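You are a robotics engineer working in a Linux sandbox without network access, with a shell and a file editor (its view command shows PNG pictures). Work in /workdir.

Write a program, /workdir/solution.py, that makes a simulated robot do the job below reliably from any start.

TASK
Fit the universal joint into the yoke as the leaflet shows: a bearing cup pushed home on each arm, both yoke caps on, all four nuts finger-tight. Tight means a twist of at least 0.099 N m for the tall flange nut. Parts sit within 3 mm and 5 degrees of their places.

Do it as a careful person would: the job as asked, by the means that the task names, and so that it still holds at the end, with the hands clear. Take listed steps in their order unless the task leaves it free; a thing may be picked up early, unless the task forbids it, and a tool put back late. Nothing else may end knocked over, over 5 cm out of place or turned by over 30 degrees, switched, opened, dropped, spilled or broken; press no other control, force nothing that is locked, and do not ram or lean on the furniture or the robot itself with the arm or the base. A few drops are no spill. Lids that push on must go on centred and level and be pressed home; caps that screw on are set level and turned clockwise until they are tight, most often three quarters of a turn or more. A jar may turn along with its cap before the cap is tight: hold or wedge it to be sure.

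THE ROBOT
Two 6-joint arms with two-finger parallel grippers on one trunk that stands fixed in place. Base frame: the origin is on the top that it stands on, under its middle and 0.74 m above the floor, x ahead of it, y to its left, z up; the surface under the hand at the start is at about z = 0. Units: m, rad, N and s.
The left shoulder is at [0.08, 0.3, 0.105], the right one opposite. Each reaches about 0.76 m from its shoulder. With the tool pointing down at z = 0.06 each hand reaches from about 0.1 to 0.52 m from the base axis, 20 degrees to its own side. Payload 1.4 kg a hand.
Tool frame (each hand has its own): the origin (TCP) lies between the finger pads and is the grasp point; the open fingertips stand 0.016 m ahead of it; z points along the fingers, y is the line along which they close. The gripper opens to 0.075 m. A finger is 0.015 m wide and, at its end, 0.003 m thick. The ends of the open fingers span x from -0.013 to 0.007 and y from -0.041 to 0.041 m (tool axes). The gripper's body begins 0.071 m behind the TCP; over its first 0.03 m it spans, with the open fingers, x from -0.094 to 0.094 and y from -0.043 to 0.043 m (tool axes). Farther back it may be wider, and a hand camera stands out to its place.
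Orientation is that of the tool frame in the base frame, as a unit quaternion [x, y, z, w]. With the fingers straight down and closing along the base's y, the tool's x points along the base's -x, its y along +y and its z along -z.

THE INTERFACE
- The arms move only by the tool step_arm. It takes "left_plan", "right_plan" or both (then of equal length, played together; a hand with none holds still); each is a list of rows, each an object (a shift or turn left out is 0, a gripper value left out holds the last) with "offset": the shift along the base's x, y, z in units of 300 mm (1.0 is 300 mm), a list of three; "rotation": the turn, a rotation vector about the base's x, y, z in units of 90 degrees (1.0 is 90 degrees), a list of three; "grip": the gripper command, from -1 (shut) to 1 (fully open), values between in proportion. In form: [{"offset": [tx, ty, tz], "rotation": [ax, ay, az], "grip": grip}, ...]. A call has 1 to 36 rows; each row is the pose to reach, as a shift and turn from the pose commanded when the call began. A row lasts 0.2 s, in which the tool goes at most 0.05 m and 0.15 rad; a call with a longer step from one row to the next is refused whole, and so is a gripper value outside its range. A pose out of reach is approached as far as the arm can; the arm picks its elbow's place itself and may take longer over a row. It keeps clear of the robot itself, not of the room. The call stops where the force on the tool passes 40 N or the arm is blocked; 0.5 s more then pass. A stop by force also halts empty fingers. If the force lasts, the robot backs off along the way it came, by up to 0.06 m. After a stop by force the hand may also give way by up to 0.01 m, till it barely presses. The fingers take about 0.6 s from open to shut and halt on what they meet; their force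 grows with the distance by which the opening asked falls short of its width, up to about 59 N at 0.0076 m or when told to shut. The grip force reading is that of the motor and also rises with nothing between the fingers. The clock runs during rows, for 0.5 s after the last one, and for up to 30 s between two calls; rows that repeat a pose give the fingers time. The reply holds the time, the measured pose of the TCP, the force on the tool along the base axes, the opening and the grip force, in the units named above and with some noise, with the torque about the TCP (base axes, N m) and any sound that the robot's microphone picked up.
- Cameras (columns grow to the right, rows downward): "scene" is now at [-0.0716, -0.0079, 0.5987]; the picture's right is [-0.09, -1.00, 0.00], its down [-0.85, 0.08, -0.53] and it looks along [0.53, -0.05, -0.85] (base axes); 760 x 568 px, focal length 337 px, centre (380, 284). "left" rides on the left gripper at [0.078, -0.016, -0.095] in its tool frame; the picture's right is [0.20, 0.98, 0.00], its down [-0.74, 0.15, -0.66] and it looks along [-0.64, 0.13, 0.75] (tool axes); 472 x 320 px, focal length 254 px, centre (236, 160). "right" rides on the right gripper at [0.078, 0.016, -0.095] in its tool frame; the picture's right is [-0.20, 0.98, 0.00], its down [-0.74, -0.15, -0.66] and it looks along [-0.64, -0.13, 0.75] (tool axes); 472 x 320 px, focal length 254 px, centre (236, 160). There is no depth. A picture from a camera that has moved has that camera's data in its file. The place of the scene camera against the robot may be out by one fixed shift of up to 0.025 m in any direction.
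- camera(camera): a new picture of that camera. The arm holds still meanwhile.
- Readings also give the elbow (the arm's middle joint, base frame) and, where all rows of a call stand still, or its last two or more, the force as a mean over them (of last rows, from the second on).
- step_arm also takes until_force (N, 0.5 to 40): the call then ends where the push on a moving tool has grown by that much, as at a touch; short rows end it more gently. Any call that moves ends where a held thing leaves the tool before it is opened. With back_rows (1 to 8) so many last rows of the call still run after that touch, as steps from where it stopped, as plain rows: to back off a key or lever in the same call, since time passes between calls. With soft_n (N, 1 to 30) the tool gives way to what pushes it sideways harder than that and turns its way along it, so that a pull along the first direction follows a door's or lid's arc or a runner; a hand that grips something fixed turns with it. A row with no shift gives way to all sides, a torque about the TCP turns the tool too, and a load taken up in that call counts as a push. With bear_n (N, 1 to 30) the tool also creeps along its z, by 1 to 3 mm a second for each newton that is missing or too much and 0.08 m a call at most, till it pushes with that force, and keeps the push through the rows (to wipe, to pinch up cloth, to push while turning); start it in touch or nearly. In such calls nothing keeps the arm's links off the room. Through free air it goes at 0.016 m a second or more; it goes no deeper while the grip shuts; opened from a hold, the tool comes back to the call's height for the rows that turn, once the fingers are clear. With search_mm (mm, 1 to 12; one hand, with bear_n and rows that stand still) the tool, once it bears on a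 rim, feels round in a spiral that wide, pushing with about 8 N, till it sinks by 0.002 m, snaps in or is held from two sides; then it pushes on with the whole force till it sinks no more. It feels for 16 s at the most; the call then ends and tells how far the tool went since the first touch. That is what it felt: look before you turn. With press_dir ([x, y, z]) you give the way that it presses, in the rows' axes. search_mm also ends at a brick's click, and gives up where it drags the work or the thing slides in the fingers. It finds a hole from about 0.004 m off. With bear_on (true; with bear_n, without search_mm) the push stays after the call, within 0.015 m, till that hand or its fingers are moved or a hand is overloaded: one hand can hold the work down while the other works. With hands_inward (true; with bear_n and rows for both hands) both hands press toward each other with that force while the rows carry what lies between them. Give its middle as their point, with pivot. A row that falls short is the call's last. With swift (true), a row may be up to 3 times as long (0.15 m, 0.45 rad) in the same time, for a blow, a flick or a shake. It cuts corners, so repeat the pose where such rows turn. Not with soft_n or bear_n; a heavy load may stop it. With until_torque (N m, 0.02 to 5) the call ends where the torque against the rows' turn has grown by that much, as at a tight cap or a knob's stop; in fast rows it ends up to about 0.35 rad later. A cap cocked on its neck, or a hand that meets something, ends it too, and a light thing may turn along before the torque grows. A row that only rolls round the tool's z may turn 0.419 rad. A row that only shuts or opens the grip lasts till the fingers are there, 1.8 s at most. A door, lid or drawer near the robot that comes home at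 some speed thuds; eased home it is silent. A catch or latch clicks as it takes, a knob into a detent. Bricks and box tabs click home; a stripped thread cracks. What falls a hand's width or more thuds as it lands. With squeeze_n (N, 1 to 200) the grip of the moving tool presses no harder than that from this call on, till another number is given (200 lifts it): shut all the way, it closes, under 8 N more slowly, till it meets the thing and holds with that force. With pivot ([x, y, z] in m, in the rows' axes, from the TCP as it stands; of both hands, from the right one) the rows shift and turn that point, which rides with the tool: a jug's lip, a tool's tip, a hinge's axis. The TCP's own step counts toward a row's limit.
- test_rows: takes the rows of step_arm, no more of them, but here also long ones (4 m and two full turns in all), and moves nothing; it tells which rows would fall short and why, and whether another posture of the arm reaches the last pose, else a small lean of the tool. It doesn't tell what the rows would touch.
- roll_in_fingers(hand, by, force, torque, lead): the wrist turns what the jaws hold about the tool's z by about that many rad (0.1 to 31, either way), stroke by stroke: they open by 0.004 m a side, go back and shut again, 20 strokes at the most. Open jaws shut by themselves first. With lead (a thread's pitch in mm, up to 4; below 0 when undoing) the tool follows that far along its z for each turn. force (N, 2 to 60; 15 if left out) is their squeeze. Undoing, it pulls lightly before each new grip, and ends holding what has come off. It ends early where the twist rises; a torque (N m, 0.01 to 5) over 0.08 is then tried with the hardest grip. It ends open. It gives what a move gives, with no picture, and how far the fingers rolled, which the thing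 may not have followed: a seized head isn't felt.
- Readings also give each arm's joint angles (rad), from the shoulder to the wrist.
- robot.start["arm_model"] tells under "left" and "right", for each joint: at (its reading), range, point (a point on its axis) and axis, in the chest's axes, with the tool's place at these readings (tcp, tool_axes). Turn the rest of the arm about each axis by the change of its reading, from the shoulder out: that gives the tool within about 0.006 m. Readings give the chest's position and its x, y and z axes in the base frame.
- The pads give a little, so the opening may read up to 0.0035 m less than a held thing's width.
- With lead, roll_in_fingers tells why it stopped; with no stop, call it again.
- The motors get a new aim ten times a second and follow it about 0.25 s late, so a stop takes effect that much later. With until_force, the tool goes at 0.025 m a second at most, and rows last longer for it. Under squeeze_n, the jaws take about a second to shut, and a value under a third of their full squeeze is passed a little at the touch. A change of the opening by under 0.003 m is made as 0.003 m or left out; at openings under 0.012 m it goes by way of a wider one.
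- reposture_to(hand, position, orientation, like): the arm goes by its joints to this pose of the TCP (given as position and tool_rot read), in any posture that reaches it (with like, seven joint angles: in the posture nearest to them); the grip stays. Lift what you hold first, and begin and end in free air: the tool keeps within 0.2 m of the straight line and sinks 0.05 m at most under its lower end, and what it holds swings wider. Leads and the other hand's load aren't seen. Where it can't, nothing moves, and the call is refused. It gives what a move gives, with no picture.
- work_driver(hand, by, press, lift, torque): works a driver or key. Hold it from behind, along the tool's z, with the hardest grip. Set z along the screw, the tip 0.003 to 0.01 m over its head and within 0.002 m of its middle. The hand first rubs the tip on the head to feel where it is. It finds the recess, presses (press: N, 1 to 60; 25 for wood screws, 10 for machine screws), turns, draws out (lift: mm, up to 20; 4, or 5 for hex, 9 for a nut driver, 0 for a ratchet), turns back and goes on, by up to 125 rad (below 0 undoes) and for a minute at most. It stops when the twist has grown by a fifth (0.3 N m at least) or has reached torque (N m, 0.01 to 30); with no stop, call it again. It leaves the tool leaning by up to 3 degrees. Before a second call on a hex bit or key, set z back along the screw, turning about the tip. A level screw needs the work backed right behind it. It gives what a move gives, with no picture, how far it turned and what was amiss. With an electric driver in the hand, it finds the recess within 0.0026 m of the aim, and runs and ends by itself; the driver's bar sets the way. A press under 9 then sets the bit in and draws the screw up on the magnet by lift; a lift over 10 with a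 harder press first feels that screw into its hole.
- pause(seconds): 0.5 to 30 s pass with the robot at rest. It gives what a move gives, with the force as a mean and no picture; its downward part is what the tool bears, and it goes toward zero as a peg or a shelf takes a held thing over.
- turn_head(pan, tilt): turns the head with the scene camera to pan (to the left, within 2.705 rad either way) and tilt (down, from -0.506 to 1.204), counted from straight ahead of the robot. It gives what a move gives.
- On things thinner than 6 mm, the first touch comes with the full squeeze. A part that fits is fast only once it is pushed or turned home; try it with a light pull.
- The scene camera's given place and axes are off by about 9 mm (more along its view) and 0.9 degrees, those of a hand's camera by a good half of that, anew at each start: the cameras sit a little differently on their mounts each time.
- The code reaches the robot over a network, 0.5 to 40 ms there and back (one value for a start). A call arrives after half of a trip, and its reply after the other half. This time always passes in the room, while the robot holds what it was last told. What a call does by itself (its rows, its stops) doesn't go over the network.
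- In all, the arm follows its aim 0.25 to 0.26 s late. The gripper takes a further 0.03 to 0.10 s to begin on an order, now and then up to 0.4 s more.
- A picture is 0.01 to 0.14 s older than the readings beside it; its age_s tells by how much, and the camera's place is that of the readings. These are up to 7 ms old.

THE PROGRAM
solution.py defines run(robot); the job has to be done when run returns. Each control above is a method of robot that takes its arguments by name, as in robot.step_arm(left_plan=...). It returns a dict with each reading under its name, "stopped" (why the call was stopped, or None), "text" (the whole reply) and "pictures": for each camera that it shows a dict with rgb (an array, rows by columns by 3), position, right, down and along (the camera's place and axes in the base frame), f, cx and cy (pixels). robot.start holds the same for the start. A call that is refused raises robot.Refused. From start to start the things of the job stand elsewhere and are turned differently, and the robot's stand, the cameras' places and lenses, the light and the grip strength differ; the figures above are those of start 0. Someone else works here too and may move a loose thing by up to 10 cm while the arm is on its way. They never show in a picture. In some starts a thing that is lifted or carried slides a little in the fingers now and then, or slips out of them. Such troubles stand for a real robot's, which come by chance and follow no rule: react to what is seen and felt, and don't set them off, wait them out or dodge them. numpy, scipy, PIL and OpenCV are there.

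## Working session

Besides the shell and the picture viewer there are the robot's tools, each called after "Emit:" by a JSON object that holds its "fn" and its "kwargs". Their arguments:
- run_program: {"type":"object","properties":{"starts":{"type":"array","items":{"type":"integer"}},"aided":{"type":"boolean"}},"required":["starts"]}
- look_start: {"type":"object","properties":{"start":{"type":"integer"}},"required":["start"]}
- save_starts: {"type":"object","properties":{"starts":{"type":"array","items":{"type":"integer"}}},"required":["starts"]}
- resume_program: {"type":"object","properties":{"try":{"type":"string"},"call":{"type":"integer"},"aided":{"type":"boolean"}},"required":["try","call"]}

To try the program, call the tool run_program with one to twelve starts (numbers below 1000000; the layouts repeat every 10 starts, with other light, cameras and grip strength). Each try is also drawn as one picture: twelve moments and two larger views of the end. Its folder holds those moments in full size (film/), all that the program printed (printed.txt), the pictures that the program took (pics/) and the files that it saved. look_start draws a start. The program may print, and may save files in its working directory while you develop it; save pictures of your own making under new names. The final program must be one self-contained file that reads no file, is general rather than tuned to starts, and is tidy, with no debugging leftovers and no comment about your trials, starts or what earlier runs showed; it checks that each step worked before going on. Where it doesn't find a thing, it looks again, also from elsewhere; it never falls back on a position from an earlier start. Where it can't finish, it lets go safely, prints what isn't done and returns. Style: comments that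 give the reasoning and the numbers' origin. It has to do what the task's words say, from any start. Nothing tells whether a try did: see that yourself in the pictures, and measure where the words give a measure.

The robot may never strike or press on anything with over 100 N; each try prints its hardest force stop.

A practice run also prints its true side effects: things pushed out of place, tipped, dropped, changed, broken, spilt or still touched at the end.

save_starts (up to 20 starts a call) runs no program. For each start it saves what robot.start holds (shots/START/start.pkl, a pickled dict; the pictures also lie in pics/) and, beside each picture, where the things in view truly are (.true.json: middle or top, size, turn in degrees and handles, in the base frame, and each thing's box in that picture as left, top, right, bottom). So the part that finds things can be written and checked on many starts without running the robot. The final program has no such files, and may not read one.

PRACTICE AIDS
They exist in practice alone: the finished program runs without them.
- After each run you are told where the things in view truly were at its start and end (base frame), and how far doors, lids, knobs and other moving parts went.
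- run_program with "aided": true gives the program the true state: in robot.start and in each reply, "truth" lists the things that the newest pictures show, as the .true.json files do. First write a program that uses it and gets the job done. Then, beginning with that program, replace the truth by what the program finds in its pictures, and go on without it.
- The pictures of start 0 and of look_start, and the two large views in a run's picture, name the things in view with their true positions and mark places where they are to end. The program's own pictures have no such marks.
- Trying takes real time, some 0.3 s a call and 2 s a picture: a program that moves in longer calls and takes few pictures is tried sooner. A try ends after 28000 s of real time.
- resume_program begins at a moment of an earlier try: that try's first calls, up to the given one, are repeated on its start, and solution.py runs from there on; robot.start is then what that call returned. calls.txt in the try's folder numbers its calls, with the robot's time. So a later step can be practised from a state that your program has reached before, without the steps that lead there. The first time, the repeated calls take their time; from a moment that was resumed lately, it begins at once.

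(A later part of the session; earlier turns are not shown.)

```bash
cd /workdir && cat src/bench.py
```

```text
# ---------------------------------------------------------------- the bench

CELL = 0.004
MAP_CORNER, MAP_CELLS = np.array([-0.5, -1.0]), (350, 500)      # all that the arms can reach
UNSEEN, GREEN, WOOD, PLATE, DARK, LIGHT, STAIN = range(7)       # the last three: a blob, of metal or not
AXIS = pose(AXIS_HEIGHT * MM * EZ)


def opened(mask, pixels):
    """The mask without what is narrower than so many pixels."""
    return cv2.morphologyEx(mask.astype(np.uint8), cv2.MORPH_OPEN, np.ones((pixels, pixels), np.uint8)) > 0


def grown(mask, pixels):
    return cv2.dilate(mask.astype(np.uint8), np.ones((2 * pixels + 1,) * 2, np.uint8)) > 0


def distance_from(mask):
    """Each cell's distance from the marked ones, below 0 among them."""
    outside, inside = (cv2.distanceTransform(m.astype(np.uint8), cv2.DIST_L2, 5) for m in (~mask, mask))
    return np.clip(outside - inside, -500, 500) * CELL


def nearest_value(values, known):
    """For each cell, the value of the nearest known one."""
    return values[tuple(ndimage.distance_transform_edt(~known, return_distances=False, return_indices=True))]


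def column_distance(beside, above):
    return np.hypot(np.maximum(beside, 0), np.maximum(above, 0)) + np.minimum(np.maximum(beside, above), 0)


def settled(place, before):
    """A part that has slid and turned on the bench to about this place has kept its height and its tilt."""
    step = gap(before, place)
    return nudged(before, step * [1, 1, 0, 0, 0, 1])


class Thing:
    def __init__(self, kind, place):
        self.kind, self.place = kind, place


class Bench:
    """What stands and lies round the robot, as the pictures have shown it.

    All places count from the yoke as the scene camera first showed it; each hand is tied to that.
    """

    def __init__(self, yoke):
        self.yoke, self.leaflet = yoke, []
        self.fitted, self.loose = [], []        # things in the yoke, and those that were seen from close by
        self.firm = []                          # fitted things that have no play left: they are marks, like the yoke
        self.cells = np.dstack([*(np.indices(MAP_CELLS) * CELL + MAP_CORNER[:, None, None]),
                                np.full(MAP_CELLS, BOARD_TOP * MM)])
        self.labels = np.full(MAP_CELLS, UNSEEN, np.uint8)
        self.top, self.walls = np.ones(MAP_CELLS, bool), np.zeros(MAP_CELLS, bool)
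        self.layers = []

    def index(self, points):
        return tuple(np.clip(((points[..., :2] - MAP_CORNER) / CELL + 0.5).astype(int), 0, np.array(MAP_CELLS) - 1).T)

    def near(self, point, radius):
        return np.linalg.norm(self.cells[..., :2] - point[:2], axis=-1) < radius

    def assembly(self, without=None):
        return [(YOKE, self.yoke)] + [(thing.kind.shape, thing.place) for thing in self.fitted if thing is not without]

    def sample(self, picture, image):
        """An image's value at each cell; 0 where the cell is out of view or seen too flatly."""
        offsets = self.cells - picture.camera[:3, 3]
        values = cv2.remap(image.astype(np.uint8), picture.project(self.cells).astype(np.float32), None, cv2.INTER_NEAREST)
        return values * (np.linalg.norm(offsets, axis=-1) < -2.6 * offsets[..., 2]) * (offsets @ picture.camera[:3, 2] > 0.02)

    # ---- tall things

    def gather(self, pictures, test, hidden, robot):
        """For each cell: 1 where a test of its pixel holds, -1 where it does not, 0 where no picture shows it."""
        found = np.zeros(MAP_CELLS, np.uint8)
        for picture in pictures:
            values = self.sample(picture, (1 + test(picture)) * ~picture.cover(hidden, 0.012, robot))
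            found = np.where(found > 0, found, values)
        return np.array([0, -1, 1], np.float32)[found]

    def find_leaflet(self, pictures, robot):
        """Its foot is a straight edge, 420 mm long, that faces the yoke and has bench past both ends."""
        bare = self.gather(pictures, lambda picture: picture.map("ground") > -0.2, self.assembly(), robot)
        around, best = self.cells[..., :2] - self.yoke[:2, 3], 0.5
        away, window = np.linalg.norm(around, axis=-1), np.dstack(np.indices((131, 131)) - 65) * CELL / MM
        for yaw in np.arange(-180, 0, 2) * DEG:
            u, v = np.moveaxis(window @ turn(yaw * EZ)[:2, :2], 2, 0)
            zones = [(abs(u) < 205) & (abs(v - 14) < 12), (abs(u) < 205) & (abs(v + 14) < 12),
                     (abs(abs(u) - 228) < 14) & (abs(v - 10) < 8)]
            kernel = sum(share * zone / zone.sum() for share, zone in zip((-0.4, 0.3, 0.3), zones))
            scores = cv2.filter2D(bare, -1, kernel) * (away < 0.42) * (around @ turn(yaw * EZ)[:2, 1] > 0.7 * away)
            if scores.max() > best:
                best, foot = scores.max(), self.cells[np.unravel_index(scores.argmax(), MAP_CELLS)] * [1, 1, 0]
                self.leaflet = [(LEAFLET, lying_at(foot, yaw) @ pose(-LEAFLET.corners[:, 1].min() * EY))]

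    def find_walls(self, pictures, robot):
        """Whatever else is wide and pale is taken to be tall. The floor is browner than the walls."""
        def is_pale(picture):
            tint = cv2.blur(picture.tint, (7, 7))
            return (np.abs(tint[..., 0] - 0.08) < 0.115) & (tint[..., 1] < -0.12) & (picture.light > 0.45)

        green = opened(self.gather(pictures, lambda picture: picture.like("green") > 0.5, self.leaflet, robot) > 0, 8)
        outline = cv2.convexHull(cv2.findNonZero(green.astype(np.uint8)))
        self.top = cv2.fillConvexPoly(np.zeros(MAP_CELLS, np.uint8), outline, 1) > 0
        pale = self.gather(pictures, is_pale, self.assembly() + self.leaflet, robot)
        beyond = nearest_value(pale, (pale != 0) & ~grown(self.top, 5)) > 0
        self.walls = opened(np.where(self.top, pale > 0, beyond), 16)
        self.refresh()

    # ---- low things

    def chart(self, picture):
        """Enter what a picture shows: bare bench, and blobs small enough to be a part."""
        grounds = np.array([picture.like("green", 1.3), picture.like("wood"), picture.like("blue")])
        labels = (GREEN + grounds.argmax(0)).astype(np.uint8)
        # Bright metal mirrors the colour it lies on, but it stands out from the light around it.
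        pixels_a_mm = picture.f * MM / picture.camera[2, 3]
        usual = cv2.medianBlur(np.clip(picture.light * 80, 0, 255).astype(np.uint8), 2 * int(20 * pixels_a_mm) + 1) / 80
        odd = (grounds.max(0) < 0.3) | (picture.light < 0.3) | (np.abs(picture.light - usual) > 0.3 * usual + 0.05)
        stroke = max(2, int(2.5 * pixels_a_mm))
        odd = ~opened(~opened(odd, 2), stroke)
        upper = Shape()
        upper.pieces = YOKE.pieces[1:]      # a part may lie on the plate
        hidden = picture.cover([(upper, self.yoke)] + self.assembly()[1:], 0.002) | picture.cover(self.leaflet, 0.006)
        known = picture.cover([(thing.kind.shape, thing.place) for thing in self.loose], 0.006)
        cut = picture.cover(picture.fingers(), 0.002)
        cut[:2], cut[-2:], cut[:, :2], cut[:, -2:] = True, True, True, True
        count, blobs, boxes, middles = cv2.connectedComponentsWithStats(
            opened(odd & ~hidden & ~known & ~cut, stroke + 1).astype(np.uint8))
        depths = carry(inverse(picture.camera), picture.on_level(middles, 0.008))[:, 2]
        unsure = boxes[:, 2:4].max(1) * depths / picture.f > 0.11      # the spider is the widest part, 77 mm
        unsure[blobs[grown(cut, 2)]], unsure[0] = True, False
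        # From close by even a nut shows some 20 square mm of plain grey; from afar its colour runs with the bench's.
        grey = np.bincount(blobs.ravel(), (picture.like("grey") > 0.5).ravel()) * (depths / picture.f) ** 2
        metal = (grey > 10 * MM * MM) | (depths > 0.35)
        labels[blobs > 0] = np.where(metal[blobs], np.where(picture.light < 0.75, DARK, LIGHT), STAIN)[blobs > 0]
        labels[hidden | known | cut | grown(unsure[blobs], stroke)] = UNSEEN
        seen = self.sample(picture, labels)
        self.labels = np.where(seen > 0, seen, self.labels)
        self.refresh()

    def clear_round(self, thing):
        """From now on the thing's own shape stands for it, and for its blob."""
        close = self.near(thing.place[:3, 3], thing.kind.shape.reach + 0.03)
        close[close] = thing.kind.shape.distance(carry(inverse(thing.place), self.cells[close])) < 0.02
        self.labels[close] = nearest_value(self.labels, np.isin(self.labels, (GREEN, WOOD, PLATE)))[close]
        self.refresh()

    def enter(self, thing):
        self.loose = [other for other in self.loose if size((other.place - thing.place)[:3, 3]) > 0.012] + [thing]
        self.clear_round(thing)

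    def forget(self, point, radius):
        """What lies there is no longer known; the board is taken to be where it was."""
        self.labels[self.near(point, radius) & (self.labels != WOOD)] = UNSEEN
        dropped = [thing for thing in self.loose if size((thing.place[:3, 3] - point)[:2]) < radius + thing.kind.shape.reach]
        for thing in dropped:
            self.labels[self.near(thing.place[:3, 3], thing.kind.shape.reach)] = UNSEEN
            self.loose.remove(thing)
        self.refresh()

    def hiding_places(self):
        """Points of the bench that no picture has shown, and that nothing is known to stand on."""
        points = self.cells[::4, ::4][(opened(self.labels == UNSEEN, 4) & self.top & ~self.walls)[::4, ::4]]
        for shape, place in self.assembly() + self.leaflet:
            points = points[shape.distance(carry(inverse(place), points + 0.004 * EZ)) > 0.006]
        return points

    def refresh(self):
        """Distances from the walls, from the board, and from where a part does or may lie (27 mm at most)."""
        low = opened(self.labels == UNSEEN, 3) | (self.labels >= DARK)
        self.layers = [(distance_from(self.walls) - 0.015, 9.0), (distance_from(low), 0.027),
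                       (distance_from(opened(self.labels == WOOD, 4)), BOARD_TOP * MM)]

    def footing(self, picture, shape, place):
        """A part's pose moved along the line of sight to the height of what shows round its foot."""
        ray, lowest = (place - picture.camera)[:3, 3], carry(place, shape.corners)[:, 2].min()
        moved = {top: pose(ray * (top * MM - lowest) / ray[2]) @ place for top in (0, BOARD_TOP, PLATE_TOP)}
        if (np.abs((inverse(self.yoke) @ moved[PLATE_TOP])[:2, 3]) < YOKE.pieces[0][0].max(0)[:2] + MM).all():
            return moved[PLATE_TOP]
        ring = circle([*moved[BOARD_TOP][:2, 3], BOARD_TOP * MM], EZ, shape.reach + MM, 48)
        x, y = picture.project(ring[picture.visible(ring, self.assembly() + [(shape, moved[BOARD_TOP])])]).astype(int).T
        return moved[BOARD_TOP if picture.like("wood")[y, x].sum() > picture.like("green")[y, x].sum() else 0]

    def blobs(self):
        """Each blob's middle, and the labels of its cells."""
        count, blobs = cv2.connectedComponents(grown((self.labels >= DARK) & self.top, 1).astype(np.uint8))
        for k in range(1, count):
            cells = (blobs == k) & (self.labels >= DARK)
            if cells.sum() >= 4:
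                yield self.cells[cells].mean(0), self.labels[cells]

    def glimpses(self, kind):
        """Each blob's middle, and how unlike that kind of part it is in size and shade."""
        for middle, labels in self.blobs():
            light = np.mean(labels == LIGHT)
            shade = light if kind is CAPS else max(0.0, 1 - 4 * light)
            if (labels == STAIN).all():
                shade = 0.3 if kind is CUPS else 1.6        # a cup may mirror the board all over
            yield middle, abs(math.log(len(labels) * CELL ** 2 / kind.area)) + 1.5 * shade

    def locate(self, picture, kind, place, radius, tilts=(), spread=20, tries=1):
        """The merit and the match of a loose part that shows within so many metres of a pose.

        Along the line of sight it may be off by the spread (mm). With a merit above 1 the part is there.
        A large part counts for more, as its edges are less likely to fit by chance.
        """
        pieces, others, ray = single(kind.shape), self.assembly(), (place - picture.camera)[:3, 3]
        turns = [angle * DEG * EZ for angle in (-4, 0, 4)] + list(tilts)
        places = [nudged(place, np.r_[unit(ray) * depth * MM, vector]) for depth in (-4, 0, 4) for vector in turns]
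        firmness, results = belief([spread, spread, 2.5], [10, 10, 5] if len(tilts) else [0.7, 0.7, 5]), [(0.0, None)]
        for _, start in picture.search(pieces, places, 2 + int(radius * picture.f / size(ray)), others, alone=True)[:tries]:
            match = picture.fit(pieces, start, pose(place[:3, 3], start[:3, :3]), firmness, others)
            score = picture.slide(picture.template(pieces, match.place, others, alone=True), 0)[0]
            if match.count > 30:
                results.append((match.share + score + 0.11 * math.log(kind.area / NUTS.area), match))
        return max(results, key=lambda result: result[0])

    def identify(self, picture, point, least=1.0):
        """The part that a close picture shows at about this point, or None. It may lean on something."""
        pixel, guesses = picture.project(point), []
        radius = int(0.022 * picture.f / size(point - picture.camera[:3, 3]))
        for kind in (kind for kind in KINDS if sum(thing.kind is kind for thing in self.fitted) < kind.count):
            found = []
            for rest, period in kind.looks:
                foot = picture.on_level(pixel, rest[2, 3] + 0.004) - rest[2, 3] * EZ     # between bench and board
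                places = [lying_at(foot, yaw) @ rest for yaw in np.arange(0, period, 10 * DEG)]
                found += picture.search(single(kind.shape), places, radius, self.assembly(), alone=True)[:2]
            for _, start in sorted(found, key=lambda entry: -entry[0])[:4]:
                start = self.footing(picture, kind.shape, start)
                merit, match = self.locate(picture, kind, start, 0.003)
                if match and YOKE.distance(carry(inverse(self.yoke), match.place[None, :3, 3]))[0] > 3 * MM:    # no bolt head
                    # A part that is half hidden, or a lying nut, is a few lines that many things have.
                    merit -= 0.5 * np.mean(~picture.visible(carry(start, kind.shape.corners), self.assembly()))
                    merit -= 0.1 * (kind is NUTS and abs(start[2, 2]) < 0.5)
                    guesses.append((merit, kind, settled(match.place, start)))
        merit, kind, place = max(guesses, key=lambda guess: guess[0], default=(0, None, None))
        if 0.6 < merit < 1.25:
            tilts = np.vstack([circle((0, 0, 0), EZ, angle * DEG, 8) for angle in (20, 40)])
            leaning, match = self.locate(picture, kind, place, 0.006, tilts)
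            if leaning > max(merit, 1) + 0.2:
                merit, place = leaning, self.footing(picture, kind.shape, match.place)
        return Thing(kind, place) if merit > least else None

    def sight(self, picture, expected, carried=(), rough=False):
        """The yoke as a hand's picture shows it. The hand is off by a few mm; if rough, by up to 6 degrees and 20 mm."""
        pieces = single(YOKE) + [(thing.kind.shape, inverse(self.yoke) @ thing.place) for thing in self.firm]
        others = [(thing.kind.shape, thing.place) for thing in self.fitted if thing not in self.firm] + list(carried)
        depths, angles, pixels, firmness, reaches = (((-20, -10, 0, 10, 20), (-6, 0, 6), 70, belief(20, 4), (10, 8, 6, 4, 3, 2, 2))
                                                     if rough else ((-4, 0, 4), (0,), 16, belief(3, 0.5), (3, 3, 2, 2)))
        places = [pose(picture.camera[:3, 2] * depth * MM) @ expected @ spin(angle * DEG * EZ) for depth in depths for angle in angles]
        starts = [start for _, start in picture.search(pieces, places, pixels, others, level=False)[:3 if rough else 2]]
        return max((picture.fit(pieces, start, expected, firmness, others, reaches) for start in starts or [expected]),
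                   key=lambda match: match.share)

    # ---- room

    def distance(self, points, without=None):
        """How far each point is from the bench and from all on it. What is known less well counts as nearer."""
        room, cells = points[:, 2].copy(), self.index(points)
        for beside, top in self.layers:
            room = np.minimum(room, column_distance(beside[cells], points[:, 2] - top))
        solids = [(*solid, 0.0) for solid in self.assembly(without)] + [(*solid, 0.008) for solid in self.leaflet]
        for thing in self.loose:
            if thing is not without:
                solids.append((thing.kind.shape, thing.place, 0.002))
            if thing.kind is CUPS and thing.place[2, 3] > 0.019:
                solids.append((CRADLE, lying_at(thing.place[:3, 3], heading(thing.place[:3, 0])), 0.0))
        for shape, place, doubt in solids:
            near = np.flatnonzero(np.linalg.norm(points - place[:3, 3], axis=1) - shape.reach - doubt < np.minimum(room, 0.09))
            room[near] = np.minimum(room[near], shape.distance(carry(inverse(place), points[near])) - doubt)
        return room


def find_yoke(picture):
    """The best match of the yoke round any yellow blob (its rest for the spider), or None."""
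    _, _, boxes, middles = cv2.connectedComponentsWithStats((picture.like("yellow", 1.3) > 0.4).astype(np.uint8))
    found = []
    for middle in middles[1:][boxes[1:, 4] > 30]:
        point = picture.on_level(middle, (AXIS_HEIGHT - 12) * MM) * [1, 1, 0]
        if size(point) < 0.6:
            found += picture.search(single(YOKE), [lying_at(point, yaw * DEG) for yaw in range(-180, 0, 6)], 8)[:1]
    score, start = max(found, key=lambda entry: entry[0], default=(0, None))
    if score < 0.12:
        return None
    return picture.fit(single(YOKE), start, start, belief([20, 20, 15], [0.5, 0.5, 10]), reaches=(4, 3, 3, 2, 2)).place
```

```bash
cd /workdir && cat src/vision.py && cat tools/lib.py && cat tools/t77.py
```

```text
# ---------------------------------------------------------------- pictures

# Tints as (log red/blue, log green/the other two), counted from the bench's green: that takes
# out each camera's colour cast, and being ratios they do not change in a shadow.
TINTS = {"green": (0, 0), "wood": (0.52, -0.13), "yellow": (1.53, 0.32), "blue": (-0.45, -0.13),
         "brown": (0.45, -0.23), "red": (1.45, -0.55), "grey": (0.12, -0.18)}
BALL = unit(np.delete(grid(*[(-1, 0, 1)] * 3), 13, axis=0))     # 26 points of a unit ball


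class Match:
    """A shape's pose in a picture, the share of its edges that were found, and how firm the pose is."""

    def __init__(self, place, share, count, firmness):
        self.place, self.share, self.count, self.firmness = place, share, count, firmness


class Picture:
    def __init__(self, shot, bench_tint=None):
        self.smooth = cv2.GaussianBlur(shot["rgb"].astype(np.float32), (0, 0), 0.6)
        self.f, self.centre = shot["f"], np.array([shot["cx"], shot["cy"]]) - 0.5
        self.extent = np.array(self.smooth.shape[1::-1])
        u, _, v = np.linalg.svd(np.array([shot["right"], shot["down"], shot["along"]]).T)
        self.told = pose(shot["position"], u @ v)
        self.camera = self.told
        self.in_front = []      # (shape, pose in the camera's frame) of the camera's own fingers
        logs = np.log(self.smooth + 4)
        tint = np.dstack([logs[..., 0] - logs[..., 2], logs[..., 1] - (logs[..., 0] + logs[..., 2]) / 2])
        self.light = self.smooth.mean(2)
        bench = (tint[..., 1] > 0.13) & (np.abs(tint[..., 0] + 0.05) < 0.3) & (self.light > 40)
        if bench.mean() > 0.1:
            bench_tint = (np.median(tint[bench], axis=0), float(np.median(self.light[bench])))
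        self.bench_tint = bench_tint or (np.array([-0.05, 0.19]), 90.0)
        self.tint = (tint - self.bench_tint[0]).astype(np.float32)
        self.light /= self.bench_tint[1]
        self._maps = {}

    def seen_from(self, camera):
        """The same picture, with nothing known to be in front, as if taken from another pose."""
        other = copy.copy(self)
        other.camera, other.in_front = camera, []
        return other

    def project(self, points):
        q = carry(inverse(self.camera), points)
        return q[..., :2] / np.maximum(q[..., 2:], 0.005) * self.f + self.centre

    def rays(self, pixels):
        flat = (np.asarray(pixels, float) - self.centre) / self.f
        return np.concatenate([flat, np.ones_like(flat[..., :1])], -1) @ self.camera[:3, :3].T

    def on_level(self, pixels, height):
        """Where the rays through these pixels meet a level plane."""
        rays = self.rays(pixels)
        return self.camera[:3, 3] + rays * (height - self.camera[2, 3]) / np.minimum(rays[..., 2:], -0.02)

    def inside(self, pixels, border=3):
        return ((pixels > border) & (pixels < self.extent - 1 - border)).all(-1)

    def visible(self, points, others=()):
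        """Which points are in the picture and behind neither the fingers nor the other things."""
        seen = self.inside(self.project(points)) & (carry(inverse(self.camera), points)[:, 2] > 0.02)
        for shape, place in self.fingers() + list(others):
            back, index = inverse(place), np.flatnonzero(seen)
            seen[index] = ~shape.hides(carry(back, self.camera[:3, 3]), carry(back, points[index]), 0.6 * MM)
        return seen

    def cover(self, solids=(), berth=0.0, balls=()):
        """Which pixels are covered by these (shape, pose), grown by the berth, or by these (centre, radius)."""
        mask, back = np.zeros(self.light.shape, np.uint8), inverse(self.camera)
        hulls = [carry(place, corners)[:, None] + berth * BALL for shape, place in solids for corners, _ in shape.pieces]
        for hull in hulls + [centre + radius * BALL for centre, radius in balls]:
            hull = hull.reshape(-1, 3)
            if carry(back, hull)[:, 2].max() > 0.02:
                cv2.fillConvexPoly(mask, cv2.convexHull(self.project(hull).round().astype(np.int32)), 1)
        return mask > 0

    def fingers(self):
        return [(shape, self.camera @ T) for shape, T in self.in_front]

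    def trace(self, shape, place, others=()):
        """The visible edge points of a shape: weights, places, pixels and normals in the picture."""
        eye = carry(inverse(place), self.camera[:3, 3])
        local = shape.outline(eye)
        index = np.flatnonzero(~shape.hides(eye, local, -0.3 * MM))
        index = index[self.visible(carry(place, local[index]), others)]
        points = carry(place, local[index])
        pixels = self.project(points)
        along = self.project(points + 1e-4 * shape.tangents[index] @ place[:3, :3].T) - pixels
        # Edges that fall on one line of the picture are to count once. Points lie about 2.5 mm apart.
        flat = (pixels * size(eye) / self.f / (2 * MM)).astype(np.float32)
        crowd = np.exp(-(flat[:, :1] - flat[:, 0]) ** 2 - (flat[:, 1:] - flat[:, 1]) ** 2).sum(1)
        return shape.weights[index] / np.maximum(crowd / 1.5, 1), points, pixels, unit(along[:, ::-1] * [1, -1])

    def nearest_edges(self, pixels, normals, reach):
        """For each point: how far along its normal a colour step lies (pixels), and how clear it is."""
        steps = np.arange(-reach - 1, reach + 1.01, 0.5)
        line = pixels[:, None] + steps[:, None] * normals[:, None]
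        side = normals[:, None, ::-1] * [1, -1]
        colours = sum(cv2.remap(self.smooth, (line + k * side).astype(np.float32), None, cv2.INTER_CUBIC,
                                borderMode=cv2.BORDER_REPLICATE) for k in (-1, 0, 1)) / 3
        slope = np.linalg.norm(colours[:, 2:] - colours[:, :-2], axis=2)
        middle, steps = slope[:, 1:-1], steps[2:-2]
        clear = middle / (middle + 6 + 0.08 * colours[:, 2:-2].mean(2))
        peak = (middle > slope[:, :-2]) & (middle >= slope[:, 2:])
        merit = peak * clear * np.exp(-0.5 * (steps / (0.6 * reach)) ** 2)
        rows, k = np.arange(len(pixels)), merit.argmax(1)
        a, b, c = slope[rows, k], slope[rows, k + 1], slope[rows, k + 2]
        found = merit[rows, k] > 0
        return found * (steps[k] + 0.25 * (a - c) / np.minimum(a - 2 * b + c, -1e-6)), found * clear[rows, k]

    def fit(self, pieces, start, expected, firmness, others=(), reaches=(4, 3, 2, 2)):
        """Move a rigid group of (shape, pose in the group) till its edges lie on the picture's.

        Beside the edges, the expected pose pulls with the given firmness.
        """
        place, seen, share, count = start, np.zeros((6, 6)), 0.0, 0
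        for reach in reaches:
            placed = [(shape, place @ T) for shape, T in pieces]
            traces = [self.trace(*one, placed[:k] + placed[k + 1:] + list(others)) for k, one in enumerate(placed)]
            weights, points, pixels, normals = (np.concatenate(column) for column in zip(*traces))
            if len(points) < 12:
                return Match(start, 0.0, 0, np.zeros((6, 6)))
            offsets, clear = self.nearest_edges(pixels, normals, reach)
            q = carry(inverse(self.camera), points)
            push = (np.c_[normals, -(normals * q[:, :2]).sum(1) / q[:, 2]] * self.f / q[:, 2:]) @ self.camera[:3, :3].T
            slopes = np.c_[push, np.cross(points - place[:3, 3], push)]
            step, pull = np.zeros(6), firmness @ gap(place, expected)
            for _ in range(5):
                left = offsets - slopes @ step
                trust = weights * clear ** 2 / (1 + (left / (0.2 * reach)) ** 2) / (0.25 * reach) ** 2
                seen = slopes.T @ (slopes * trust[:, None])
                step = np.linalg.solve(seen + firmness, slopes.T @ (trust * offsets) + pull)
            place, count = nudged(place, step), len(points)
            share = float(np.average((np.abs(left) < 0.8) & (clear > 0.2), weights=weights))
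        return Match(place, share, count, seen)

    def shows_through(self, shape, place, others):
        """The share of the edges behind a part that show all the same: about 0.8 if it isn't there."""
        back, shown = inverse(place), [0.5] * 4
        for k, other in enumerate(others):
            _, points, pixels, normals = self.trace(*other, others[:k] + others[k + 1:])
            behind = shape.hides(carry(back, self.camera[:3, 3]), carry(back, points), -MM)
            if behind.any():
                offsets, clear = self.nearest_edges(pixels[behind], normals[behind], 2)
                shown += list((np.abs(offsets) < 1) & (clear > 0.2))
        return float(np.mean(shown))

    def like(self, name, slack=1.0):
        """From 1 to 0: how near each pixel's tint is to a named one."""
        a, b = TINTS[name]
        spread = slack * (0.09 + 0.25 * abs(a)), slack * (0.055 + 0.2 * abs(b))
        return np.exp(-0.5 * (((self.tint[..., 0] - a) / spread[0]) ** 2 + ((self.tint[..., 1] - b) / spread[1]) ** 2))

    def map(self, name):
        """From 1 to below 0: how well each pixel suits a colour, or an edge in one of 8 directions."""
        if name not in self._maps:
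            if name in range(8):
                gx, gy = (cv2.Sobel(self.smooth, cv2.CV_32F, *d) / 8 for d in ((1, 0), (0, 1)))
                xx, xy, yy = (gx * gx).sum(2), (gx * gy).sum(2), (gy * gy).sum(2)
                slope, angle = np.sqrt(xx + yy), 0.5 * np.arctan2(2 * xy, xx - yy)
                clear = slope / (slope + 6 + 0.08 * self.smooth.mean(2))
                for k in range(8):      # 0.27 is the mean of the eighth power of a cosine
                    aligned = clear * (np.cos(angle - k * math.pi / 8) ** 8 - 0.27)
                    self._maps[k] = cv2.GaussianBlur(aligned.astype(np.float32), (0, 0), 0.8)
                return self._maps[name]
            if name == "ground":
                value = np.max([self.like(n) for n in ("green", "wood", "blue")], 0) * np.clip(self.light / 0.3, 0, 1)
            elif name == "dark":
                value = np.clip((0.65 - self.light) / 0.25, 0, 1) * self.like("grey", 2.2)
            elif name == "dull":
                value = np.maximum(np.clip((1.2 - self.light) / 0.35, 0, 1) * self.like("grey", 1.5), self.map("dark") + 0.5)
            elif name == "bright":
                value = np.clip((self.light - 0.7) / 0.5, 0, 1) * self.like("grey", 1.6) * (1 - self.like("green"))
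            else:
                value = self.like(name)
            self._maps[name] = (value - 0.5).astype(np.float32)
        return self._maps[name]

    def template(self, pieces, place, others=(), alone=False):
        """What the picture should show of a group: (map, pixel, weight), the weights adding up to 1 or 2.

        Alone: bench, board or plate should show all round it.
        """
        placed = [(shape, place @ T) for shape, T in pieces]
        edges, colours, rim = [], [], []
        for k, (shape, T) in enumerate(placed):
            rest = placed[:k] + placed[k + 1:] + list(others)
            weights, points, pixels, normals = self.trace(shape, T, rest)
            directions = np.round(np.arctan2(normals[:, 1], normals[:, 0]) / (math.pi / 8)).astype(int) % 8
            edges += zip(directions.tolist(), pixels, weights)
            eye = carry(inverse(T), self.camera[:3, 3])
            spots = carry(T, shape.spots)
            seen = ~shape.hides(eye, shape.spots + 0.3 * MM * unit(eye - shape.spots), -0.2 * MM) & self.visible(spots, rest)
            colours += [(name, pixel, 1.0) for name, pixel, ok in zip(shape.spot_colours, self.project(spots), seen) if ok]
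            if alone and len(points):
                beside = np.vstack([pixels[::3] + way * 3 * normals[::3] for way in (1, -1)])
                far = self.camera[:3, 3] + unit(self.rays(beside)) * (size(eye) + 0.05)
                free = ~shape.hides(eye, carry(inverse(T), far), 2 * size(eye) / self.f) & self.visible(far, rest)
                rim += [("ground", pixel, 1.0) for pixel in beside[free]]
        if len(edges) < 12:
            return []
        return [(name, pixel, share * weight / sum(entry[2] for entry in group))
                for group, share in ((edges, 1.0), (colours, 0.35), (rim, 0.3)) for name, pixel, weight in group]

    def slide(self, template, radius):
        """The best score of a template within so many pixels of where it is, and the shift to there."""
        span = 2 * radius + 1
        scores, padded = np.zeros((span, span), np.float32), {}
        for name, pixel, weight in template:
            if name not in padded:
                padded[name] = np.pad(self.map(name), radius)
            x, y = int(pixel[0] + 0.5), int(pixel[1] + 0.5)
            scores += np.float32(weight) * padded[name][y:y + span, x:x + span]
        y, x = np.unravel_index(scores.argmax(), scores.shape)
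        return float(scores[y, x]), np.array([x - radius, y - radius])

    def search(self, pieces, places, radius, others=(), alone=False, level=True):
        """Slide a group about each of the places; (score, pose), best first.

        Level: it keeps its height, else its distance from the camera.
        """
        results = []
        for place in places:
            template = self.template(pieces, place, others, alone)
            if template:
                score, shift = self.slide(template, radius)
                middle = np.mean([pixel for _, pixel, _ in template], axis=0)
                if level:
                    moved = np.diff(self.on_level([middle, middle + shift], place[2, 3]), axis=0)[0]
                else:
                    moved = np.diff(self.rays([middle, middle + shift]), axis=0)[0] * carry(inverse(self.camera), place[:3, 3])[2]
                results.append((score, pose(moved) @ place))
        return sorted(results, key=lambda result: -result[0])


def single(shape):
    return [(shape, np.eye(4))]


def in_the_way(solids, point, eyes, margin):
    """For each eye: how many of the (shape, pose), grown by the margin, hide the point from it."""
    return sum(shape.hides(carry(inverse(place), point), carry(inverse(place), eyes), margin) for shape, place in solids)
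exec(open('/workdir/tools/env.py').read())
from PIL import Image
def rundir(n):
    r=str(n).split('_'); return glob.glob(f'/workdir/runs/{int(r[0]):03d}_start'+(r[1] if r[1:] else '*'))[0]
def shot(d,n,side=None):
    f=glob.glob(f'{d}/pics/{n:03d}_{side or "*"}.png')[0]; j=json.load(open(f[:-4]+'.json')); j['rgb']=np.array(Image.open(f).convert('RGB')); return j
def handpic(d,n):
    m=pickle.load(open(f'{d}/p{n:04d}.pkl','rb')); m['shot']['rgb']=cv2.imdecode(m['shot']['rgb'],1); p=Picture(m['shot'],m['tint']); p.rgb=m['shot']['rgb']; p.motors=m['motors']; p.camera=m['camera']; p.tool=m['tool']
    p.in_front=[(FINGERS[s],inverse(m['mount'])@pose(s*m['width']/2*EY)) for s in (1,-1)]; p.meta=m; return p
import gzip
class _R: Refused=KeyError
class _U(pickle.Unpickler):
    def persistent_load(s,i): return _R() if i[0]=='robot' else globals()[i[1]] if i[0]=='g' else FINGERS[i[1]]
def ck(d,n):
    _,f=_U(gzip.open(f'{d}/ck_{n:04d}.pkl')).load(); f.bench.cells=Bench(f.bench.yoke).cells; f.bench.refresh(); [g.__dict__.setdefault('rejected',None) for g in f.goals]; f.__dict__.setdefault('searched',[]); f.room.__dict__.setdefault('stoppages',[]); f.room.__dict__.setdefault('chance',np.random.default_rng(0)); return f
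def parts(room,hand,joints,width,load=None,without=None):
    self=room
    hinges, _, tools = hand.chain.hinges(np.reshape(joints, (-1, 6)))
    centres, radii = hand.balls(joints, width); skin = finger_points(width)
    if load: skin = np.vstack([skin, carry(load[1], load[0].corners[::1 + len(load[0].corners) // 60])])
    points = np.concatenate([carry_each(tools, skin), centres], 1); radii = np.r_[np.zeros(len(skin)), radii]
    rm = self.bench.distance(points.reshape(-1, 3), without).reshape(points.shape[:2]) - radii
    some = np.r_[0:len(skin):5, len(skin):len(radii) - 4]
    own = [segment_distance(points[:, some], a, b) - radius - radii[some] for a, b, radius in self.frame(hand)]
    some, shoulder, elbow = some[:-7], hinges[:, 1, None], hinges[:, 2, None]
    own += [segment_distance(points[:, some], shoulder, end) - radius - radii[some] for end, radius in ((shoulder, 0.053), (elbow, 0.038))]
    other = self.hands[hand is self.hands[0]]
    (theirs,), their_radii = other.balls(other.from_motors(other.home))
    other_arm = np.linalg.norm(centres[:, :, None] - theirs, axis=-1) - radii[len(skin):, None] - their_radii
    return np.array([rm[:,:len(skin)].min(1),rm[:,len(skin):].min(1), other_arm.min((1, 2))] + [distance.min(1) for distance in own]).T*1e3
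PARTS='fingers body other foot knuckle mast Rplate Rpost Lplate Lpost shoulder upper'
def why(f,th,spare=SPARE,top=8):
    print(PARTS)
    for h in f.hands:
        G=th.kind.grasps; holds=(th.place@th.kind.symmetries@G.poses[:,None]); W=np.broadcast_to(G.widths[:,None],holds.shape[:2]).ravel(); holds=holds.reshape(-1,4,4)
        q=h.chain.solve(holds); q2=h.chain.solve(HOVER@holds); ok=(np.minimum(h.margin(q),h.margin(q2))>0.05)&(holds[:,2,2]<-0.45)&(abs(holds[:,2,1])<0.55); rows=[]
        for w in np.unique(W):
            s=ok&(W==w)
            if s.any(): rows+=list(zip(np.minimum(parts(f.room,h,q[s],min(w+spare,OPENING),without=th),parts(f.room,h,q2[s],min(w+spare,OPENING),without=th)),q[s],W[s]))
        rows.sort(key=lambda r:-r[0].min()); print(h.side,len(rows))
        for c,qq,w in rows[:top]: print('  ',fmt(c,0),fmt(qq/DEG,0),w)
# identify() at true places of loose parts, and at blobs that are no part: merits
exec(open('/workdir/tools/lib.py').read())
import re
_LAY={0:(0.225,-0.12),1:(0.225,-0.12),2:(0.274,-0.095),3:(0.227,-0.193),4:(0.275,-0.045),6:(0.225,-0.195),9:(0.275,-0.145)}
def shift(f):
    y=f.bench.yoke[:2,3]; return np.r_[y-min(map(np.array,_LAY.values()),key=lambda p:size(p-y)),0]
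def cases(runs):
  for r in runs:
    d=rundir(r); cks=sorted(int(x[-8:-4]) for x in glob.glob(d+'/ck_*.pkl')); tag=None; last=None
    for l in open(d+'/log.txt'):
        m=re.match(r'\[(\d+)\] +identify +\[(.*?)\] ([\d.]+) ->',l)
        if not m: continue
        n=int(m[1]); c=max(k for k in cks if k<=n)
        if last is None or last[0]!=c: last=(c,ck(d,c))
        yield r,n,last[1],handpic(d,n),np.array(m[2].split(),float)*MM
def truths(f,pic):
    out=[]
    for t in pic.meta['truth'] or []:
        k={k.name:k for k in KINDS}.get(t['name'].split()[-1])
        if k and t['centre'][2]<0.04: out.append((k,np.array(t['centre'])+shift(f)))
    return out
if __name__=='__main__':
  rows=[]
  for r,n,f,pic,point in cases(sys.argv[1].split(',')):
    got=[]; old=Thing
    class Thing2:
        pass
    import types
    src=open('/workdir/src/bench.py').read()
    th=f.bench.identify(pic,point,0.3)
    if th is None: continue
    merit,match=f.bench.locate(pic,th.kind,th.place,0.003)
    tr=[(size((p-th.place[:3,3])[:2]),k) for k,p in truths(f,pic)]
    dmin,k=min(tr,key=lambda x:x[0],default=(9,None))
    ok=dmin<0.02 and k is th.kind
    print(r,n,th.kind.name,f'{merit:.2f}',f'{match.share if match else 0:.2f}','OK' if ok else f'FALSE({k.name if dmin<0.03 else "-"})',flush=True)
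```

```bash
cd /workdir && cat src/kinds.py && sed -n 1,60p src/dbg.py
```

```text
# ---------------------------------------------------------------- how the parts lie and are held

SIGHT = np.array([-0.6, 0, 0.8])        # from a hand's camera to its fingertips, in the tool's axes


def hanging(yaw, pitch=0.0):
    """Axes of a tool that points down, its camera looking toward yaw; pitch leans the fingers that way."""
    return turn(yaw * EZ) @ turn(-pitch * EY) @ np.diag([-1.0, 1, -1])


def finger_points(width):
    one = FINGER_SKIN + width / 2 * EY
    return np.vstack([one, one * [1, -1, 1]])


class Grasps:
    """Poses of the tool in a part's frame, the part's width between the pads, and what speaks against each."""

    def __init__(self, entries):
        self.poses, self.widths, self.costs = (np.array(column, float) for column in zip(*entries))

    def tilted(self, angle):
        """The same with the part turned about the line between the pads."""
        return Grasps(zip([spin(angle * T[:3, 1]) @ T for T in self.poses], self.widths, self.costs))


def pinches(yaw, contacts, pitches=range(0, 360, 10), spots=((0, 12), (3.5, 12.6), (-3.5, 12.6))):
    """Tool poses that put a spot of the pads, 3 to 4 mm inside their edge, on a point of the part."""
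    return [pose(np.array(contact) * MM - axes @ (x, 0, z) * MM, axes) for contact in contacts for x, z in spots
            for axes in (hanging(yaw * DEG, pitch * DEG) for pitch in pitches)]


def on_pads(tool, first, last):
    """How many mm of a part's x axis, between two marks, lie well inside the pads."""
    x, _, z = carry(inverse(tool), np.outer(np.arange(first, last + 0.1, 0.2), EX) * MM).T / MM
    return 0.2 * np.sum((np.abs(x) < 6) & (z < 14.8))


def cup_grasps():
    """The pads touch a cup along a line, which has to be long enough even where the hand is a millimetre off.

    A cup that the camera sees end on shows poorly how it sits in the fingers.
    """
    for T in pinches(0, [(x, 0, 0) for x in (-6.3, -4.5, -2, 3)]):
        covered = on_pads(T, 1 - CUP_HALF, CUP_HALF - CUP_SEAL)
        if covered > 3.9:
            end_on = abs(T[0, :3] @ SIGHT) > math.cos(22 * DEG)
            yield T, 2 * CUP_RADIUS * MM, 6 / covered - 0.4 + 0.8 * end_on


def cap_grasps():
    """Across the bridge or a leg; or end to end, which leaves the fingers only 4 mm a side to spare.

    A cap that the camera sees end on, or that is held far from its middle, shows poorly how it sits.
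    """
    for x, z, cost in ((0, 6.3, 0.0), (19, 3, 0.15), (-19, 3, 0.15)):
        for T in pinches(0, [(x, 0, z)]):
            yield T, 16 * MM, cost + 1.2 * (T[0, :3] @ SIGHT) ** 8
    for T in pinches(90, [(0, 0, 0)]):
        yield T, 66 * MM, 0.8


def nut_grasps():
    """By two flats, or less well by two corners; 1.5 mm above the middle the tips stay off the flange."""
    for yaw, width, cost in ((0, 13, 0.0), (90, 15, 1.0)):
        for T in pinches(yaw, [(0, 0, 1.5)]):
            yield T, width * MM, cost + 0.3 * (1 + T[2, 2])


def spider_grasps():
    """Only a leaning pad's corner gets down to the hub between two arms.

    Held by an arm, it may droop. There the fingers have to stay off the shoulder, which is thicker up to 24 mm out.
    """
    shoulder = grid((18, 22, 25.5), [0], (-4, 0, 4)) * MM
    for T in pinches(0, [(x, 0, 0) for x in (32.5, 34.5, 36.5)], spots=[(0, 11)]):
        covered = on_pads(T, 24, ARM_END - 1.6)
        if covered > 7 and FINGERS[1].distance(carry(inverse(T), shoulder) + 0.0015 * EY).min() > 0:
            yield T, 16 * MM, 20 / covered
    for pitch in (35, 40, 45):
        for T in pinches(45, [(-0.7, -0.7, 3)], [pitch], [(7, 15.8)]):
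            yield T, 34 * MM, abs(pitch - 40) / 20


def pushes():
    """Poses of the shut fingers with their tips, and nothing else, against the plane x = 0 from behind."""
    skin = finger_points(0)
    for lean, azimuth, twist in grid((0, 20, 40, 55, 65, 80), range(0, 360, 30), range(0, 360, 30)) * DEG:
        axes = turn(azimuth * EX) @ hanging(0, math.pi / 2 - lean) @ turn(twist * EZ)
        points = skin @ axes.T
        foremost = points[:, 0] > points[:, 0].max() - 0.5 * MM
        if skin[foremost, 2].min() > 15 * MM:
            yield pose(-points[foremost].mean(0), axes)


def shoves():
    """Poses of the shut fingers with their tips over the origin and their lowest point on the plane z = 0."""
    for yaw, pitch, lean in grid(range(0, 360, 15), range(-40, 61, 10), range(-45, 46, 15)) * DEG:
        tool = pose(axes=hanging(yaw, pitch) @ turn(lean * EX)) @ pose(-FINGER_SKIN[0] * EZ)
        yield pose(-carry(tool, finger_points(0))[:, 2].min() * EZ) @ tool


class Kind:
    """A kind of part. Each rest is (turn vector in degrees, height in mm, degrees of yaw after which it repeats).

    Put down leaning by one of the tilts, half of what would topple it, it still falls on the face meant.
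    In the last rest it may be found turned about its own z by one of the rolls.
    """

    def __init__(self, name, count, shape, area, weight, symmetries, rests, tilts, grasps, rolls=()):
        self.name, self.count, self.shape = name, count, shape
        self.weight = weight            # N, from its volume in steel
        self.area = area * MM * MM      # what it covers of the bench
        self.tilts = [0.0] + [sign * tilt * DEG for tilt in tilts for sign in (1, -1)]
        self.symmetries, self.grasps = np.array(symmetries), Grasps(grasps)
        self.rests = [(pose(height * MM * EZ, turn(np.array(vector) * DEG)), period * DEG) for vector, height, period in rests]
        self.looks = self.rests + [(self.rests[-1][0] @ spin(roll * DEG * EZ), self.rests[-1][1]) for roll in rolls]

    def at_rest(self, place):
        """The rest on the bare bench that is nearest to a pose."""
        options = [(rest, place @ symmetry) for rest, _ in self.rests for symmetry in self.symmetries]
        rest, place = max(options, key=lambda option: option[0][2, :3] @ option[1][2, :3])
        return lying_at(place[:3, 3] * [1, 1, 0], turn_vector(place[:3, :3] @ rest[:3, :3].T)[2]) @ rest


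def turns_about(axis, count):
    return [spin(2 * math.pi * k / count * axis) for k in range(count)]


SPIDERS = Kind("spider", 1, SPIDER, 2800, 2.8, [a @ b for a in turns_about(EZ, 4) for b in turns_about(EX, 2)],
               [((0, 0, 0), 12, 90)], [], spider_grasps())
CUPS = Kind("cup", 4, CUP, 700, 0.5, turns_about(EX, 24),
            [((0, 0, 0), CUP_RADIUS, 360), ((0, -90, 0), CUP_HALF, 15), ((0, 90, 0), CUP_HALF, 15)], [17], cup_grasps())
CAPS = Kind("cap", 2, CAP, 1700, 1.0, turns_about(EZ, 2),
            [((0, 0, 0), CAP_HEIGHT / 2, 180), ((180, 0, 0), CAP_HEIGHT / 2, 180), ((90, 0, 0), 8, 360)], [20], cap_grasps())
NUTS = Kind("nut", 4, NUT, 280, 0.1, turns_about(EZ, 6),
            [((0, 0, 0), NUT_HEIGHT / 2, 60), ((180, 0, 0), NUT_HEIGHT / 2, 60), ((93, 0, 0), 7.3, 360)], [15, 28],
            nut_grasps(), rolls=[-20, 20])
KINDS, PUSHES, SHOVES = (SPIDERS, CAPS, CUPS, NUTS), np.array(list(pushes())), np.array(list(shoves()))


# ---- development only: logs, overlays, checkpoints
import time as _time, traceback as _tb, builtins as _bi
class _P(_pk.Pickler):
    def persistent_id(s,o):
        if o is s.robot: return ('robot',)
        if isinstance(o,type) and globals().get(o.__name__) is o and o.__module__==__name__: return ('g',o.__name__)
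        if isinstance(o,(Shape,Kind)):
            for k in ('YOKE','SPIDER','CUP','CAP','NUT','CRADLE','LEAFLET','SPIDERS','CUPS','CAPS','NUTS'):
                if globals()[k] is o: return ('g',k)
            for k,v in FINGERS.items():
                if v is o: return ('f',k)
class _U(_pk.Unpickler):
    def persistent_load(s,i): return s.robot if i[0]=='robot' else globals()[i[1]] if i[0]=='g' else FINGERS[i[1]]
CALLS=[0];_F=[None];_T0=_time.time();_cur=[None]
_out=open('log.txt','w')
def log(*a): _bi.print(f'[{CALLS[0]}]',*a,file=_out,flush=True)
def print(*a): log('PRINT',*a); _bi.print(*a)
def keep(f):
    import gzip
    f.link.rgb=f.link.shot=None; pl,f.planner=f.planner,None; pics=f.link.now.pop('pictures',None); cells=f.bench.cells; f.bench.cells=None; lay=f.bench.layers; f.bench.layers=None
    with gzip.open(f'ck_{CALLS[0]:04d}.pkl','wb') as o:
        p=_P(o);p.robot=f.link.robot;p.dump((CALLS[0],f))
    f.planner=pl; f.bench.cells=cells; f.bench.layers=lay
    if pics: f.link.now['pictures']=pics
def restore(path,robot):
    import gzip
    with gzip.open(path,'rb') as o:
        u=_U(o);u.robot=robot;CALLS[0],f=u.load()
    f.bench.cells=Bench(f.bench.yoke).cells; f.bench.refresh(); _F[0]=f
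    f.__dict__.setdefault('searched',[]); f.room.__dict__.setdefault('stoppages',[]); f.room.__dict__.setdefault('chance',np.random.default_rng(0))
    for g in f.goals: g.__dict__.setdefault('rejected',None)
    if f.goals and not f.goals[0].thing: f.goals[0].rejected=next((t for t in f.bench.loose if t.place[2,3]>0.05),None)
    if not hasattr(f.bench,'firm'):
        f.bench.firm=[g.thing for g in f.goals if g.done and g.kind in (CAPS,NUTS)]
        for g in f.goals:
            if g.done and g.kind is CAPS: g.thing.place=g.seat
    return f
def _name(sh): return next((k for k in ('YOKE','SPIDER','CUP','CAP','NUT') if globals()[k] is sh),'fingers')
def _flush():
    c=_cur[0]
    if c is None: return
    n,pic,rgb,fits,tag=c; _cur[0]=None
    items=[(sh,pic.camera@T) for sh,(T,m) in fits.items()]
    im=draw(pic,items,2,rgb=rgb); cv2.putText(im,f'{n} {tag} '+' '.join(f'{_name(sh)[:3]}{m.share:.2f}' for sh,(T,m) in fits.items()),(3,20),0,0.8,(255,255,0),2)
    cv2.imwrite(f'd{n:04d}.jpg',im[:,:,::-1],[1,88])
_do=Link.do;_tag=['']
def _logged(self,control,**k):
    r=_do(self,control,**k);CALLS[0]+=1
    if control=='camera': self.shot=dict(r['pictures'][k['camera']]); self.rgb=self.shot['rgb']
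    else:
        extra=[l for l in r['text'].split('\n') if l and not l.startswith(('left_','right_','chest','head','t:','left joints allow','right joints allow','stops so far'))]
        if extra or r['stopped']: log('   ',control,r['stopped'],extra)
    return r
Link.do=_logged
_look=Hand.look
def _look2(self,*a,**k):
    _flush(); pic=_look(self,*a,**k); _cur[0]=(CALLS[0],pic,self.link.rgb,{},self.side[0]+' '+_tag[0])
    with open(f'p{CALLS[0]:04d}.pkl','wb') as o: _pk.dump(dict(side=self.side,camera=pic.camera,tool=pic.tool,mount=self.mount,width=self.width,tint=pic.bench_tint,truth=self.link.now.get('truth'),motors=pic.motors,shot={**self.link.shot,'rgb':cv2.imencode('.png',self.link.rgb)[1]}),o)
```

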